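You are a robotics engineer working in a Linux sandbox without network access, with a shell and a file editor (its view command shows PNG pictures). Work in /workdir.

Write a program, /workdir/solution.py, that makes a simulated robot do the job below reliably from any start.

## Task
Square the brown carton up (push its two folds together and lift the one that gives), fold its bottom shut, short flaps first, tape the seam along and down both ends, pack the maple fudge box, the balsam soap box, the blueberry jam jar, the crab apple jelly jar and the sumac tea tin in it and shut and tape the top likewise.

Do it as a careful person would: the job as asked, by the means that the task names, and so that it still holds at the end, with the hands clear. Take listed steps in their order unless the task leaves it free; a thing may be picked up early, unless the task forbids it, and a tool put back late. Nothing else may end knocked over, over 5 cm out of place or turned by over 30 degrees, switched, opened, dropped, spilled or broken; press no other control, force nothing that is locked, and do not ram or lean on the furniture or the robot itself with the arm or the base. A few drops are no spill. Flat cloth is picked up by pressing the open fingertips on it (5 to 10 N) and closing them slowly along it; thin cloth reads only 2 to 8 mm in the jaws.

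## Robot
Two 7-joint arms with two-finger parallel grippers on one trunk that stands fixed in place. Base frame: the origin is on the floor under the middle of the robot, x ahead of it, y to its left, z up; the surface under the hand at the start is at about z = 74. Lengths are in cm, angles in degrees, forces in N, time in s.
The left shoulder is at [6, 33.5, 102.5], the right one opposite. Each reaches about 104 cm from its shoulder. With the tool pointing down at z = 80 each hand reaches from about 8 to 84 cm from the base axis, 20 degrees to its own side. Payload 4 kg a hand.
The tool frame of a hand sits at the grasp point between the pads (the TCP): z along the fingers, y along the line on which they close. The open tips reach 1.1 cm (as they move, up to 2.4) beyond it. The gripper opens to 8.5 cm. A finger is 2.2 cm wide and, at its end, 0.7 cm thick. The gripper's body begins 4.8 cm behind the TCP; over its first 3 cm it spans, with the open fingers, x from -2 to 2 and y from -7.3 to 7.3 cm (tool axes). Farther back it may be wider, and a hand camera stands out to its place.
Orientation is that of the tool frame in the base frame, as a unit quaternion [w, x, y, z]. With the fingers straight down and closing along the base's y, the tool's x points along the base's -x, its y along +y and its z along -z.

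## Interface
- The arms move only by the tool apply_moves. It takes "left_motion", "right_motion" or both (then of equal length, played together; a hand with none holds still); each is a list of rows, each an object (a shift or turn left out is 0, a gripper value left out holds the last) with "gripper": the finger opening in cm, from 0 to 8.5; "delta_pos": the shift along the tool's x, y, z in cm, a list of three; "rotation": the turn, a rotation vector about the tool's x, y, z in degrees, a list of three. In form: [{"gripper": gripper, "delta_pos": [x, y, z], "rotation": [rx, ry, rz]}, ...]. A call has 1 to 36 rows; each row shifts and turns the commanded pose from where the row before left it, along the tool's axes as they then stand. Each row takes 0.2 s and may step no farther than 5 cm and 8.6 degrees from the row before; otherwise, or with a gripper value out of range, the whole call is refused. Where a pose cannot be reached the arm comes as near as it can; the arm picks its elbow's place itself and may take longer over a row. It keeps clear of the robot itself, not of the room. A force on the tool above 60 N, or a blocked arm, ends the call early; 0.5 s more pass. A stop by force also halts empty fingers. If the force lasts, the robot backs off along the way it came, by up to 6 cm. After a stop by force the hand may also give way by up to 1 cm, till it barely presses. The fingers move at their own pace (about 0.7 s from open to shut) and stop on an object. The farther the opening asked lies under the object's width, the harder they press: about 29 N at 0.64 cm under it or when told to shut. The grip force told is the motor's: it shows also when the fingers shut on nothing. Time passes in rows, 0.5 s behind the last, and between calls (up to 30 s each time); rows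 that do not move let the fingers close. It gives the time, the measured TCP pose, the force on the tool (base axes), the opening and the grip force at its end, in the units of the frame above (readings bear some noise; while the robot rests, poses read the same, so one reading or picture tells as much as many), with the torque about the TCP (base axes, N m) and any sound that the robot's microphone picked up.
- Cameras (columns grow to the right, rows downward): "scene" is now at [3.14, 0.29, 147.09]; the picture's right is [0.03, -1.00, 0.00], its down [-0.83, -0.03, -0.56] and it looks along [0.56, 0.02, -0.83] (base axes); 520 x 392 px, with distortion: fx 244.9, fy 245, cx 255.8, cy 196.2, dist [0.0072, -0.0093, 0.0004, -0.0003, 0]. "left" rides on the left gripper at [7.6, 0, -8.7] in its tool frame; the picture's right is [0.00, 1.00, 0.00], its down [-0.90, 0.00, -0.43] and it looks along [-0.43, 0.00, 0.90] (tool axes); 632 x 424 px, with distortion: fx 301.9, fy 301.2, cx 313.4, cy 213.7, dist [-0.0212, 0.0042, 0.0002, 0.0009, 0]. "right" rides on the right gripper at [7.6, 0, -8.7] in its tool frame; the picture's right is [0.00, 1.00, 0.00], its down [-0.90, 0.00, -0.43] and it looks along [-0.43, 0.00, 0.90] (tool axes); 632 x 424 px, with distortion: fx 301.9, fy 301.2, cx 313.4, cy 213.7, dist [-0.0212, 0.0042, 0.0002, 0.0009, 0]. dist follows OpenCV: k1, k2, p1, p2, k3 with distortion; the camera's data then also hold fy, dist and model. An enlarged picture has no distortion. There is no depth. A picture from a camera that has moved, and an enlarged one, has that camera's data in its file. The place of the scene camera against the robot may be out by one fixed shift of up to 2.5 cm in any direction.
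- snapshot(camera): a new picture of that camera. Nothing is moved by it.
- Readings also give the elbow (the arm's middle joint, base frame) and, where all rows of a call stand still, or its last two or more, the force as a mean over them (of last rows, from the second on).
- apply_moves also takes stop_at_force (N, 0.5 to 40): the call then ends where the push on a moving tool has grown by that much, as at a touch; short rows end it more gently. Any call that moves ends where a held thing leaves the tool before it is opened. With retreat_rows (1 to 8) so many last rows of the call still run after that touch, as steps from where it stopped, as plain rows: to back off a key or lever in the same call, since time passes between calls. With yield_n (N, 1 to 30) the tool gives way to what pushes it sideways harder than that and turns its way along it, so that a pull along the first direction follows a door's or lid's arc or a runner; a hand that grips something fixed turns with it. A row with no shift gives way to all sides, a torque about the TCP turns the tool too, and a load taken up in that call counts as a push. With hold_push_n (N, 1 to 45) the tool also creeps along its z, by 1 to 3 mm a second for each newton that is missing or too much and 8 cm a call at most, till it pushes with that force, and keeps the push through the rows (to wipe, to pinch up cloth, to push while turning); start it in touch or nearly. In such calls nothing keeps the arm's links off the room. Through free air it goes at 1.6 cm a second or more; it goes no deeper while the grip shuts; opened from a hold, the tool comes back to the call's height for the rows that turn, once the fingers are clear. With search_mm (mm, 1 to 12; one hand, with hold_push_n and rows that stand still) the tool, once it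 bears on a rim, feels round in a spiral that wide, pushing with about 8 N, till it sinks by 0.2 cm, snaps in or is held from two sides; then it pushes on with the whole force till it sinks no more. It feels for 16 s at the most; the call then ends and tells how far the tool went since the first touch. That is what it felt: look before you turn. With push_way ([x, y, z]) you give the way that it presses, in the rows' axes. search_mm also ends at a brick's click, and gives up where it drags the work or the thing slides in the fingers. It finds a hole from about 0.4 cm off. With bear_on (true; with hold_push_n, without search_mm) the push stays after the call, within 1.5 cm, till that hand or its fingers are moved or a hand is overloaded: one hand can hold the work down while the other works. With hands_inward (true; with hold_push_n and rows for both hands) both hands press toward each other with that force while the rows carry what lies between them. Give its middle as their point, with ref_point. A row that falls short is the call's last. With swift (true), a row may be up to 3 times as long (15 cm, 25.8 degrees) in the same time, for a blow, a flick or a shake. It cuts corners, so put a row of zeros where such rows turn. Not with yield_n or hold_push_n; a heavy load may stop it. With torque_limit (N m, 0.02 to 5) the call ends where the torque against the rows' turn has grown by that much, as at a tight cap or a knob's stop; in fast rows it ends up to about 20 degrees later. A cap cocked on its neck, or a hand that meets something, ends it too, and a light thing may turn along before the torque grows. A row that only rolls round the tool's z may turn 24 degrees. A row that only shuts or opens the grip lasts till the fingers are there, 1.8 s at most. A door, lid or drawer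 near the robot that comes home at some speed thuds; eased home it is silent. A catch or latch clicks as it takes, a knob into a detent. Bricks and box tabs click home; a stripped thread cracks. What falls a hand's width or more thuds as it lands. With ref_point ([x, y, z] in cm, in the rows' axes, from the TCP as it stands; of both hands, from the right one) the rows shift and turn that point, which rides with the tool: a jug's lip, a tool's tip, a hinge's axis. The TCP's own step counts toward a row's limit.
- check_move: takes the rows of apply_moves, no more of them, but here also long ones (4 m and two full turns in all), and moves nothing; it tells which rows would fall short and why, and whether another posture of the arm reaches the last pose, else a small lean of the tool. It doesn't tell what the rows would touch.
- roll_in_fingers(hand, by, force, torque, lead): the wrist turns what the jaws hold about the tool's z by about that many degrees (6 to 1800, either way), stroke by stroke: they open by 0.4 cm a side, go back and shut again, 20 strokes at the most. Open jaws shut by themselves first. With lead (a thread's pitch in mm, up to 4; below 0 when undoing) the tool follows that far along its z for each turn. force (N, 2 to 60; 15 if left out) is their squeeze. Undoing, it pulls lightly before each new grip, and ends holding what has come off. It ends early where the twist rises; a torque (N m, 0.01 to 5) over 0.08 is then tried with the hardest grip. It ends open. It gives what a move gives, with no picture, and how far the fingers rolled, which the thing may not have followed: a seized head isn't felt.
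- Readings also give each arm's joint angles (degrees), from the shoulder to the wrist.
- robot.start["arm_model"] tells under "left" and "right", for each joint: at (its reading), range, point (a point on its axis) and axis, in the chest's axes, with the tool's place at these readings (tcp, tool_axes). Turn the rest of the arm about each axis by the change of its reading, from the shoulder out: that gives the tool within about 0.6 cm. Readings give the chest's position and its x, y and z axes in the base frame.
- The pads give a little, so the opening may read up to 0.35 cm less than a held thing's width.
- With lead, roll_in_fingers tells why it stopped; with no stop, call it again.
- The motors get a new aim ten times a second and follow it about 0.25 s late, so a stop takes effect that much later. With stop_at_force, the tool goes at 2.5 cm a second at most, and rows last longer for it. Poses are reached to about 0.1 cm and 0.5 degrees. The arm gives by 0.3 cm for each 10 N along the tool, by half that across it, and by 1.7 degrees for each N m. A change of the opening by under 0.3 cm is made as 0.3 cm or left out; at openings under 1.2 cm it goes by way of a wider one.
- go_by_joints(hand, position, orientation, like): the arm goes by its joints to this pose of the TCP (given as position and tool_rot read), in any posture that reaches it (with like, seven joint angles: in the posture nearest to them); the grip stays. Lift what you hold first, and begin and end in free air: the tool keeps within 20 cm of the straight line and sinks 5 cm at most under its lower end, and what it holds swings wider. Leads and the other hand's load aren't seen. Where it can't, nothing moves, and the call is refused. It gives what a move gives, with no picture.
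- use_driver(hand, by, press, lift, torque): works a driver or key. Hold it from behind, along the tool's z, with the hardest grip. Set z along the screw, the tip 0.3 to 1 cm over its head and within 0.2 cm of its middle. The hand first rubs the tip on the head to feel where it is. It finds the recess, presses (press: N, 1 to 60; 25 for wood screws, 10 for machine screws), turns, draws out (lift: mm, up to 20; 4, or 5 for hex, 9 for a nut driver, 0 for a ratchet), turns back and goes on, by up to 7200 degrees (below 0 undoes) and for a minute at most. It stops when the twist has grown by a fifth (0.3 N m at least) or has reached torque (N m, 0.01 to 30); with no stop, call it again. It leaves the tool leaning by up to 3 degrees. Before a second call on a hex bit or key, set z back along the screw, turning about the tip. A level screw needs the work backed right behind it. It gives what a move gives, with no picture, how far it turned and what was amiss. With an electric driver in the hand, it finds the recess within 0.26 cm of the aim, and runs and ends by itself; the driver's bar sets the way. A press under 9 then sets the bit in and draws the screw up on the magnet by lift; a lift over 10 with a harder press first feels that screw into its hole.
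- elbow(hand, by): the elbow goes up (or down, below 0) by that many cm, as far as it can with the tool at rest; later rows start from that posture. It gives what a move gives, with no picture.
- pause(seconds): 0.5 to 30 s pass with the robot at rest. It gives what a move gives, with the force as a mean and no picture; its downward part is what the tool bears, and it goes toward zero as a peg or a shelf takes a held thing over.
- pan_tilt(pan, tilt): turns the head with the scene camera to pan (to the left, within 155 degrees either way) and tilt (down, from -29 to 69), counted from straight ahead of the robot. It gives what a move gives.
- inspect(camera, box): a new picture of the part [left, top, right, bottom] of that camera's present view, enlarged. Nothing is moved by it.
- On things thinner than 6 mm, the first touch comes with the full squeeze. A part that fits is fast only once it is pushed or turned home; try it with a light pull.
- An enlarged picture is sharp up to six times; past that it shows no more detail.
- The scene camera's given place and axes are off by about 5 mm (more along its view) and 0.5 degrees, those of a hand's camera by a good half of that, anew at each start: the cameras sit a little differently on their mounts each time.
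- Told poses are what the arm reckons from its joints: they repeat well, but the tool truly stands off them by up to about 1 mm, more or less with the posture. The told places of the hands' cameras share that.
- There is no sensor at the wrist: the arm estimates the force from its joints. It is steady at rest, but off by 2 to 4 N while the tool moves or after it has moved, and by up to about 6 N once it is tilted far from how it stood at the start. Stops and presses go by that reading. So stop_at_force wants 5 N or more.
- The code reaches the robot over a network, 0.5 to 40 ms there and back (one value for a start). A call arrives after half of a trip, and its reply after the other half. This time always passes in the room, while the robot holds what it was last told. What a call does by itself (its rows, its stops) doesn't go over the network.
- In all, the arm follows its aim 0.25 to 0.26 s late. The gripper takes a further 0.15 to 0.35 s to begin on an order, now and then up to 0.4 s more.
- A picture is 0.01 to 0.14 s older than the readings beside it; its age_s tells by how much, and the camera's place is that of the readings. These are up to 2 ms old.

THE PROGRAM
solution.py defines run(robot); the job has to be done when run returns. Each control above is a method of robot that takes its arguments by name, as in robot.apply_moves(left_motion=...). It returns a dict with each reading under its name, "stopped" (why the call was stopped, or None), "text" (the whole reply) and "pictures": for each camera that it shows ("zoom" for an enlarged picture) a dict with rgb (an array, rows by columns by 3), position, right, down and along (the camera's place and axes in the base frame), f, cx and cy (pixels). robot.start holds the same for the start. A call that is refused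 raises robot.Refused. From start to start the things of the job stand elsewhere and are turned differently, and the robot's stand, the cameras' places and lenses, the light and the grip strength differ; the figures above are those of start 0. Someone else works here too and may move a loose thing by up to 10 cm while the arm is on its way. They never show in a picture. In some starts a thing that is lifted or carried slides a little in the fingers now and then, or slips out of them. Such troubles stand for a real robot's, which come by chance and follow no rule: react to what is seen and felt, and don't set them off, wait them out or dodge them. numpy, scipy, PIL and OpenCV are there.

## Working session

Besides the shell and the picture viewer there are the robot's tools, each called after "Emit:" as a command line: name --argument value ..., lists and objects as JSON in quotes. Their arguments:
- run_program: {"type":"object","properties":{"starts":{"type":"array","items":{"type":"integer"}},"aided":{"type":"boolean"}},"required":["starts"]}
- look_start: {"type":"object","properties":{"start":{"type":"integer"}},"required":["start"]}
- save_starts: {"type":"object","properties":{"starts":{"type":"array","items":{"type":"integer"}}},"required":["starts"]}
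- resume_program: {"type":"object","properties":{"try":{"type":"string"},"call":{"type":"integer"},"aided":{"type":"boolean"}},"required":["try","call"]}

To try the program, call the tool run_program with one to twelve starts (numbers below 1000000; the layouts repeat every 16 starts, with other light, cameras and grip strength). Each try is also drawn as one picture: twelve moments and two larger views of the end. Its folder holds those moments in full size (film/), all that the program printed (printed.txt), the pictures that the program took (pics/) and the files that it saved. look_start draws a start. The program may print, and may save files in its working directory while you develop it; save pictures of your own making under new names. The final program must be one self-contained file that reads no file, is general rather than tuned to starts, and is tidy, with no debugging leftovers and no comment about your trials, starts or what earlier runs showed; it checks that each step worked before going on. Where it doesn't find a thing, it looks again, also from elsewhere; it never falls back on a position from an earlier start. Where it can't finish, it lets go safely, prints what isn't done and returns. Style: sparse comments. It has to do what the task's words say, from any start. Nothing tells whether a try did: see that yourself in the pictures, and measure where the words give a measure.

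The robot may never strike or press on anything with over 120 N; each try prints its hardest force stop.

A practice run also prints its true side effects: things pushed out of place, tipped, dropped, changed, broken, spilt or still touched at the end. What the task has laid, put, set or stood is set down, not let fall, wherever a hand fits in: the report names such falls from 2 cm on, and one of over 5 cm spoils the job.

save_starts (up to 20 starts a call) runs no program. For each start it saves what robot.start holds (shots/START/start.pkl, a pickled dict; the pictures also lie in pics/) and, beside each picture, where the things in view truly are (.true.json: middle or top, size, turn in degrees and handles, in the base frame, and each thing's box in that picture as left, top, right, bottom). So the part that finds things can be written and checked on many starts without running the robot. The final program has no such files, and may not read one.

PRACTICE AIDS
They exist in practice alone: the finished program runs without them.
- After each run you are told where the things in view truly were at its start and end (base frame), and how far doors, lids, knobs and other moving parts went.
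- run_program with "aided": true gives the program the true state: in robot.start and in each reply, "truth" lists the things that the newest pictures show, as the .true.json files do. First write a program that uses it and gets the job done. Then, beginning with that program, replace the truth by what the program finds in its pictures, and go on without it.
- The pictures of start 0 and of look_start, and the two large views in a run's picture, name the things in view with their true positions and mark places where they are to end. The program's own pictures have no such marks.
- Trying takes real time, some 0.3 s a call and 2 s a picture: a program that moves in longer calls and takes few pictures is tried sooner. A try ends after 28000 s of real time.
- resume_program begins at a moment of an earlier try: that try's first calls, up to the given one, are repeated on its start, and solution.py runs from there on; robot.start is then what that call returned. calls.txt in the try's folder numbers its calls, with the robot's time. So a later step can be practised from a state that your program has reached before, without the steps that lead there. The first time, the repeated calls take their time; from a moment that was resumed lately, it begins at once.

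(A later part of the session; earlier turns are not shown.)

```bash
cd /workdir && cut -c1-200 runs/018_start7/printed.txt | head -12; echo; cut -c1-200 runs/020_start7/printed.txt | head -5; echo; cut -c1-200 runs/021_start7/printed.txt | head -16; echo;  cut -c1-250 runs/022_start7/printed.txt | head -14; echo; awk '/^def run/{f=1} f' runs/008_start7/solution.py | head -50; cut -c1-200 runs/008_start7/printed.txt | head -24
```

```text
1 t=32 [42.0, -9.5, 74.6] -90.0 2 bbf=0 btf=0 bw=178 fbf=0 ftf=0 lbf=0 ltf=0 lw=2 FL [ 1.1 11.1  3.7] FR [-0.1 -9.6 -1.9]
2 t=33 [42.0, -9.5, 74.2] -90.0 0 bbf=0 btf=0 bw=172 fbf=0 ftf=0 lbf=0 ltf=0 lw=8 FL [ 0.4 15.5  5.7] FR [  0.1 -13.3  -0.8]
20 t=34 [42.0, -9.8, 75.2] -90.0 5 bbf=0 btf=0 bw=172 fbf=0 ftf=0 lbf=0 ltf=0 lw=8 FL [0.4 9.2 1.6] FR [-0.7 -5.6 -0.6]
50 t=37 [41.9, -14.1, 74.2] -90.0 0 bbf=0 btf=0 bw=130 fbf=0 ftf=0 lbf=0 ltf=0 lw=50 rbf=-0 FL [-0.9  3.8 -0.3] FR [ 0.1 -2.3 -1.2]
90 t=40 [42.0, -23.0, 74.5] -90.0 2 bbf=0 btf=0 bw=87 fbf=0 ftf=0 lbf=0 ltf=0 lw=93 rbf=-0 FL [ 0.8  5.3 -0.9] FR [-0.2 -5.   0. ]
press t=42 [42.1, -23.1, 74.5] -90.0 2 bbf=0 btf=0 bw=87 fbf=0 ftf=0 lbf=0 ltf=0 lw=93 rbf=-0 FL [ 0.6  5.4 -0.4] FR [-1.7 -4.6 13.4]
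left away t=45 [42.1, -23.1, 74.2] -90.0 0 bbf=0 btf=0 bw=88 fbf=0 ftf=0 lbf=0 ltf=0 lw=92 rbf=-0 FL [ 1.2  0.6 -0.4] FR [-1.3 -1.  13.7]
inf None [12.1, 39.0, -37.8, 101.6, 14.3, 32.9, -142.0]
Traceback (most recent call last):

left on top t=48 [42.1, -23.0, 74.2] -90.0 0 bbf=0 btf=0 bw=88 lbf=0 ltf=0 lw=92 rbf=-0 rtf=-0 rw=92 FL [0.4 3.2 9.9] FR [-0.7 -2.  14.7]
right on top t=52 [42.1, -23.0, 74.2] -90.0 0 bbf=0 btf=0 bw=89 fbf=0 lbf=0 ltf=0 lw=91 rbf=-0 rtf=-0 rw=91 FL [0.9 2.7 9.7] FR [-0.9 -1.5 16.3]
left off t=54 [42.1, -23.0, 74.2] -90.0 0 bbf=0 btf=0 bw=89 fbf=0 lbf=0 ltf=0 lw=91 rbf=-0 rtf=-0 rw=91 FL [ 1.4  0.1 -1. ] FR [-0.6 -1.5 16.6]
2.5212281777436254 [ 13.99831648  28.90123544 -48.18890774 137.22383738 -34.09605031
 -21.60602139 140.91704508] [10.4, 32.6, -43.2, 92.3, 10.7, 48.1, -142.3]

3.7985405355159574 [-14.87300257   9.27231474 -58.8163718  121.08930197 -28.35295607
  17.06021662 138.64942346] [10.4, 32.6, -43.2, 92.3, 10.7, 48.1, -142.3]
swung t=69 [42.1, -23.0, 74.2] -90.0 0 bbf=0 btf=0 bw=89 fbf=0 lbf=0 ltf=0 lw=91 rbf=-0 rtf=-0 rw=91 FL [-0.4  0.3  2. ] FR [-0.8 -1.7 16.2]
30 t=74 None None None bbf=0 btf=0 bw=89 fbf=0 lbf=28 ltf=0 lw=91 rbf=-0 rtf=-0 rw=91 FL [0.8 4.4 1.8] FR [-0.8 -2.1 15.7]
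released t=76 None None None bbf=0 btf=0 bw=89 fbf=0 lbf=11 ltf=0 lw=91 rbf=-0 rtf=-0 rw=91 FL [0.7 0.8 0.6] FR [-1.2 -0.6 16. ]
60 t=78 None None None bbf=0 btf=0 bw=89 fbf=0 lbf=55 ltf=0 lw=91 rbf=-0 rtf=-0 rw=91 FL [-2.4  5.9  1. ] FR [-0.7 -1.5 15.5]
released t=80 None None None bbf=0 btf=0 bw=89 fbf=0 lbf=26 ltf=0 lw=91 rbf=-0 rtf=-0 rw=91 FL [-0.4  0.2  0.2] FR [-0.4 -0.3 15.7]
90 t=84 None None None bbf=0 btf=0 bw=89 fbf=0 lbf=84 ltf=0 lw=91 rbf=-0 rtf=-0 rw=91 FL [-3.2  3.   0.7] FR [-0.2 -0.4 15.8]
released t=86 None None None bbf=0 btf=0 bw=89 fbf=0 lbf=43 ltf=0 lw=91 rbf=-0 rtf=-0 rw=91 FL [0.3 0.6 0.1] FR [-0.3 -0.3 15.8]
110 t=90 None None None bbf=0 btf=0 bw=89 fbf=0 lbf=104 ltf=0 lw=91 rbf=-0 rtf=-0 rw=91 FL [-5.   1.2  0.9] FR [ 0.3 -0.4 15.6]
released t=93 None None None bbf=0 btf=0 bw=89 fbf=0 lbf=54 ltf=0 lw=91 rbf=-0 rtf=-0 rw=91 FL [-0.4  1.  -0.2] FR [ 0.3 -0.3 15.2]
130 t=97 None None None bbf=0 btf=0 bw=88 fbf=0 lbf=125 ltf=0 lw=92 rbf=-0 rtf=-0 rw=92 FL [-3.4 -1.1  0.9] FR [ 0.3  0.2 17.5]
released t=101 None None None bbf=0 btf=0 bw=89 fbf=0 lbf=65 ltf=0 lw=91 rbf=-0 rtf=-0 rw=91 FL [1.1 0.5 0.7] FR [ 0.2  0.  17.9]
!! stopped in row 5 (right hand): the held thing left the tool; the commanded pose is now the measured one []
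free t=102 None None None bbf=0 btf=0 bw=93 fbf=-0 lbf=65 ltf=0 lw=87 rbf=-0 rtf=-0 rw=87 FL [1.1 0.  0.8] FR [ 1.6  1.9 -2.7]
later t=102 None None None bbf=0 btf=0 bw=93 fbf=-0 lbf=65 ltf=0 lw=87 rbf=-0 rtf=-0 rw=87 FL [1.1 0.  0.8] FR [ 1.6  1.9 -2.7]

left 0.34401755341717677 [  3.85484873  39.37599274 -12.29562995 120.7074656   79.93403298
 -78.19092655 -18.61810626] [22.0, 48.6, -43.5, 139.4, -23.6, -44.3, 136.5]
right 0.6279590521363658 [-75.58378605  64.59426241 -55.54893113  87.73534617 -29.01221002
  93.726455   119.61849837] [-14.7, 16.6, -16.1, 112.2, -18.9, 53.0, -79.1]
swung t=126 None None None bbf=0 btf=0 bw=93 fbf=-0 lbf=65 ltf=0 lw=87 rbf=-0 FL [ 3.6  2.4 -0.5] FR [4.7 2.8 0.1]
clamped t=131 None None None bbf=0 btf=0 bw=92 fbf=-0 lbf=65 ltf=0 lw=88 rbf=-0 FL [ 0.7 14.6  3.1] FR [  5.2 -11.2   1. ]
 t=131 ('l', [42.29, -9.2, 86.02], [0.7, 14.6, 3.1], 6.12, [7, 71, -13, 113, 78, -79, 5]) ('r', [42.41, -37.66, 86.05], [5.2, -11.2, 1.0], 6.16, [-71, 85, -48, 87, -16, 82, 132]) 
half t=134 [37.1, -21.6, 85.1] -90.0 45 bbf=0 btf=0 bw=91 lbf=65 ltf=0 lw=89 rbf=-0 rtf=-0 rw=89 FL [ 2.1 11.4 -1. ] FR [  5.9 -10.7  -0.9]
up t=137 [35.4, -19.9, 88.9] -90.0 90 bbf=0 btf=0 bw=91 lbf=65 ltf=0 lw=89 rbf=-0 rtf=-0 rw=89 FL [ 1.5 10.2 -0.3] FR [ 5.  -9.3  0.7]
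down t=139 [35.5, -20.0, 87.7] -90.0 90 bbf=0 btf=0 bw=90 lbf=65 ltf=0 lw=90 rbf=-0 rtf=-0 rw=90 FL [ 0.7 12.1  2.2] FR [ 6.3 -9.5  1.9]
!! stopped in row 4 (left hand): the held thing left the tool; the commanded pose is now the measured one []
free t=140 [35.3, -19.6, 87.6] -90.0 90 bbf=0 btf=0 bw=93 lbf=65 ltf=0 lw=87 rbf=-0 rtf=-0 rw=87 FL [ 3.5  1.5 -1.7] FR [ 3.7  3.  -0.6]
 t=140 ('l', [47.15, -4.64, 87.47], [3.5, 1.5, -1.7], 5.04, [-2, 69, -15, 107, 87, -76, -94]) ('r', [47.23, -35.52, 87.59], [3.7, 3.0, -0.6], 6.01, [-54, 75, -26, 83, -38, 91, 57]) 
brown carton [35.3, -19.6, 87.6] None None None

def run(robot):
    b = Bot(robot)
    arms = {h: Arm(robot.start, h) for h in HANDS}
    T = {t['name']: t for t in robot.start['truth']}
    c = A(T['brown carton']['centre']); c[2] = 74
    Y = A([0, 1., 0]); X = A([1., 0, 0])
    g = 5.0
    tr = tip_reach(g)
    def edge(p, out, beta):
        R = tool(-UP * np.cos(np.radians(beta)) - out * np.sin(np.radians(beta)), out)
        return p - R[:, 2] * tr + R[:, 0] * 1.1, R
    pl = c + Y * 12.0 + UP * 0.42
    pr = c - Y * 29.0 + UP * 0.97
    for h, (p, R) in (('right', edge(pr - Y, -Y, 20)), ('left', edge(pl + Y * 0.5, Y, 9))):
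        cost, q = arms[h].posture([(p + UP * 15, R), (p, R)])
        b.swing(h, (p + UP * 15, R), q)
    b.move(left=edge(pl + Y * .5 + UP * 2, Y, 9), right=edge(pr - Y + UP * 2, -Y, 20), grip={'left': g, 'right': g})
    b.move(left=edge(pl + Y * .5, Y, 9), right=edge(pr - Y, -Y, 20), step=1)
    st(b)
    b.move(left=edge(pl - Y * .3, Y, 9), right=edge(pr + Y * .3, -Y, 20), step=0.4)
    tru(b, 'touch')
    b.move(left=edge(pl - Y * .3, Y, 9), right=edge(pr + Y * .3 + UP * 1.5, -Y, 20), step=0.4)
    tru(b, 'lift')
    for k in range(1, 8):
        ok = b.move(left=edge(pl - Y * (.3 + .3 * k), Y, 9), right=edge(pr + Y * (.3 + .3 * k) + UP * 1.5, -Y, 20), step=0.4)
        T = tru(b, k)
        if T['left wall']['now'] > 5 or not ok: break
    def arc(a):
        a = np.radians(a)
        return c + Y * -12 + 17 * (-Y * np.cos(a) + UP * np.sin(a)) + UP * 0.38 + Y * 0.2
    for a0, a1, be in ((8, 20, 9), (20, 50, 9), (50, 90, 35)):
        b.move(right=[edge(arc(a), -Y, 20) for a in np.linspace(a0, a1, 6)[1:]], left=[edge(pl + UP * (2.2 * np.sin(np.radians(x)) - 0.3), Y, x) for x in np.linspace(9, be, 6)[1:]], step=1)
        tru(b, a1)
 t=29 ('l', [41.88, 4.42, 76.27], [1.1, 0.1, 0.0], 5.04, [16, 44, -25, 109, 22, 26, -143]) ('r', [41.97, -41.13, 76.55], [1.3, 1.1, 0.9], 5.04, [-36, 42, -12, 114, -18, 35, -48]) 
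touch t=30 [42.0, -9.5, 74.2] -90.0 0 bbf=0 btf=0 bw=178 fbf=0 ftf=0 lbf=0 ltf=0 lw=2 FL [-0.3  5.8  1. ] FR [ 1.3 -6.5 -1.5]
lift t=32 [42.0, -9.4, 74.6] -90.0 2 bbf=0 btf=0 bw=178 fbf=0 ftf=0 lbf=0 ltf=0 lw=2 FL [0.1 6.4 1.1] FR [ 0.8 -4.8 -2.9]
1 t=32 [42.0, -9.4, 74.6] -90.0 2 bbf=0 btf=0 bw=178 fbf=0 ftf=0 lbf=0 ltf=0 lw=2 FL [ 0.2 11.1  2.9] FR [ 1.  -9.4 -2.3]
2 t=33 [42.0, -9.4, 74.2] -90.0 0 bbf=0 btf=0 bw=173 fbf=0 ftf=0 lbf=0 ltf=0 lw=7 FL [-0.2 15.6  4.2] FR [  0.1 -13.6  -1.4]
20 t=35 [42.0, -9.1, 75.1] -90.0 5 bbf=0 bw=171 fbf=0 ftf=-0 lbf=0 ltf=0 lw=9 rbf=-0 FL [0.8 7.4 2.1] FR [ 0.3 -8.1  0.7]
50 t=37 [42.0, -9.4, 74.2] -90.0 0 bbf=0 btf=0 bw=129 fbf=0 ftf=0 lbf=0 ltf=0 lw=51 rbf=-0 FL [-0.3  3.5 -0.1] FR [ 0.7 -2.7 -0.4]
90 t=41 [41.9, -9.7, 74.8] -90.0 3 bbf=0 btf=0 bw=85 fbf=0 ftf=0 lbf=0 ltf=0 lw=95 rbf=-0 FL [-0.6  1.4  3.2] FR [ 1.7 -1.8  1.7]
```

```bash
cd /workdir && cat crop.py; cat v/two.py; ls runs/040_start2/pics runs/027_start7/pics | head -60
```

```text
import sys,glob
from PIL import Image, ImageDraw
# crop.py run pattern cols scale [l t r b]
run,pat,cols,scale=sys.argv[1],sys.argv[2],int(sys.argv[3]),float(sys.argv[4])
box=list(map(int,sys.argv[5:9])) if len(sys.argv)>8 else None
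run=sorted(glob.glob('runs/*'))[-1] if run=='last' else sorted(glob.glob(f'runs/{run}*'))[-1]
sl=slice(None)
if '@' in pat:
    pat,s=pat.split('@'); sl=slice(*[int(x) if x else None for x in s.split(':')])
fs=[f for f in sorted(glob.glob(f'{run}/{pat}')) if '/000_' not in f][sl]
ims=[]
for f in fs:
    im=Image.open(f).convert('RGB')
    if box: im=im.crop(box)
    im=im.resize((int(im.width*scale),int(im.height*scale)),Image.LANCZOS)
    ImageDraw.Draw(im).text((3,3),f.split('/')[-1],fill=(255,255,0)); ims.append(im)
w=max(i.width for i in ims);h=max(i.height for i in ims)
M=Image.new('RGB',(w*min(cols,len(ims)),h*((len(ims)+cols-1)//cols)))
for k,i in enumerate(ims): M.paste(i,((k%cols)*w,(k//cols)*h))
M.save('v/m.png'); print(run,len(ims),M.size)
import sys,glob
from PIL import Image
run=sorted(glob.glob('runs/*'))[-1]
ims=[]
for a in sys.argv[1:]:
    pat,i=a.split('@'); ims.append(Image.open(sorted(glob.glob(run+'/pics/*'+pat+'.png'))[int(i)]))
m=Image.new('RGB',(sum(i.width for i in ims),max(i.height for i in ims))); x=0
for i in ims: m.paste(i,(x,0)); x+=i.width
m.save('v/m.png')
runs/027_start7/pics:
158_scene.json
158_scene.png
162_right.json
162_right.png
165_right.json
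165_right.png
167_right.json
167_right.png
169_scene.json
169_scene.png

runs/040_start2/pics:
000_left.json
000_left.png
000_right.json
000_right.png
000_scene.json
000_scene.png
004_zoom.json
004_zoom.png
007_zoom.json
007_zoom.png
009_zoom.json
009_zoom.png
011_zoom.json
011_zoom.png
```

```bash
cd /workdir && awk '/^def run/{f=1} f' runs/019_start7/solution.py | head -30;  cut -c1-200 runs/019_start7/printed.txt | head -16; python3 - <<'EOF'
from PIL import Image
ims=[Image.open(f) for f in ('shots/7/pics/000_right.png','runs/027_start7/pics/162_right.png','runs/027_start7/pics/167_right.png','shots/3/pics/000_left.png')]
m=Image.new('RGB',(1264,848))
for i,im in enumerate(ims): m.paste(im,((i%2)*632,(i//2)*424))
m.save('v/m.png')
EOF
```

```text
def run(robot):
    b = Bot(robot)
    arms = {h: Arm(robot.start, h) for h in HANDS}
    c = A([42.1, -23.1, 74])
    hinge = c - X * 4.7 + Y * 12 + UP * 5.2
    def pose(a, r=6.3):
        d = -X * cosd(a) - Y * sind(a); n = Y * cosd(a) - X * sind(a)
        w = np.interp(a, [0, 120], [25, 60]); pitch = np.interp(a, [0, 30, 90], [50, 45, 26])
        h = X * sind(w) - Y * cosd(w)
        R = tool(h * cosd(pitch) - UP * sind(pitch), np.cross(h, UP))
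        return hinge + d * r + n * (0.33 + 1.1 * abs(R[:, 0] @ n) + 0.7 * abs(R[:, 1] @ n)) - R[:, 2] * 2.38, R
    path = [pose(a) for a in range(-10, 131, 20)]
    path.insert(0, (path[0][0] + UP * 8 + Y * 2, path[0][1]))
    cost, q = arms['left'].posture(path, b.joints('left'))
    print(cost, q, b.joints('left'))
    b.grip(left=0)
    b.swing('left', path[0], q)
    b.move(left=path[1])
    for top in (30, 60, 90, 110, 130):
        b.move(left=[pose(a) for a in range(0, top + 1, 10)], step=2, rest=3)
        tru(b, top)
        b.move(left=[pose(a) for a in range(top, -11, -10)], step=2)
        tru(b, 'released')
    p, R = b.aim['right']
    b.move(right=(p + UP * 3 - Y * 2, R), step=0.5, rest=5)
    tru(b, 'free')
    robot.pause(seconds=20)
    tru(b, 'later')
2.5212281777436254 [ 13.99831648  28.90123544 -48.18890774 137.22383738 -34.09605031
 -21.60602139 140.91704508] [12.1, 39.0, -37.8, 101.5, 14.3, 32.9, -142.0]
30 t=60 [41.5, -24.7, 74.8] -74.0 2 bbf=-0 btf=0 bw=79 fbf=1 ftf=0 lbf=11 ltf=0 lw=101 rbf=-0 FL [-3.7  6.2 -1.6] FR [ 3.  -4.  -0.2]
released t=62 [39.5, -19.9, 74.2] -79.0 0 bbf=-0 btf=0 bw=95 fbf=1 ftf=0 lbf=1 ltf=0 lw=85 rbf=-0 FL [0.2 1.6 0.7] FR [ 1.4 -1.  -0.6]
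60 t=65 [43.8, -27.1, 76.0] -70.0 7 bbf=-2 btf=0 bw=73 fbf=2 ftf=0 lbf=13 ltf=0 lw=107 rbf=-0 FL [-6.4 12.8 -0.9] FR [  9.9 -11.    0.5]
released t=67 [39.6, -21.6, 74.2] -76.0 0 bbf=-1 btf=0 bw=87 fbf=1 ftf=1 lbf=1 ltf=0 lw=93 rbf=-0 FL [ 1.2  0.6 -0.6] FR [ 2.9 -0.7 -0.3]
90 t=70 [46.7, -28.5, 77.2] -69.0 14 bbf=-4 btf=0 bw=66 fbf=7 lbf=14 ltf=0 lw=114 rbf=-1 rtf=-0 FL [-13.7  19.3  -1.3] FR [ 14.7 -17.6   2.4]
!! stopped in row 8 (right hand): the held thing left the tool; the commanded pose is now the measured one []
released t=72 [41.0, -24.7, 74.4] -70.0 1 bbf=-1 btf=0 bw=78 fbf=1 ftf=1 lbf=4 ltf=0 lw=102 rbf=0 FL [-2.4  3.6  0.1] FR [ 5.4 -4.4  1.2]
110 t=76 [47.9, -29.0, 77.1] -70.0 14 bbf=-6 btf=0 bw=68 fbf=9 lbf=18 ltf=0 lw=112 rbf=-1 rtf=-0 FL [-16.6  25.   -2.5] FR [ 16.4 -21.8   5.1]
!! stopped in row 9 (right hand): the held thing left the tool; the commanded pose is now the measured one []
released t=79 [41.7, -25.5, 74.6] -67.0 2 bbf=-1 btf=0 bw=76 fbf=1 ftf=1 lbf=9 ltf=0 lw=104 rbf=2 FL [-2.4  3.6  1. ] FR [ 2.7 -3.6  0. ]
130 t=84 [49.2, -28.9, 77.3] -74.0 15 bbf=-8 btf=0 bw=68 fbf=9 lbf=24 ltf=-0 lw=112 rbf=-1 rtf=-0 FL [-15.   27.3  -0.9] FR [ 15.9 -29.1   4.3]
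!! stopped in row 10 (right hand): the held thing left the tool; the commanded pose is now the measured one []
released t=87 [42.6, -26.5, 74.7] -66.0 2 bbf=-2 btf=0 bw=71 fbf=1 ftf=1 lbf=13 ltf=-0 lw=109 rbf=3 FL [-1.4  3.2 -0.5] FR [ 1.1 -6.8 -0.3]
free t=90 [41.3, -27.6, 75.4] -72.0 5 bbf=-1 btf=0 bw=76 fbf=1 ftf=1 lbf=10 ltf=-0 lw=104 rbf=2 FL [0.4 2.1 0.4] FR [ 2.8  0.  -0.5]
```

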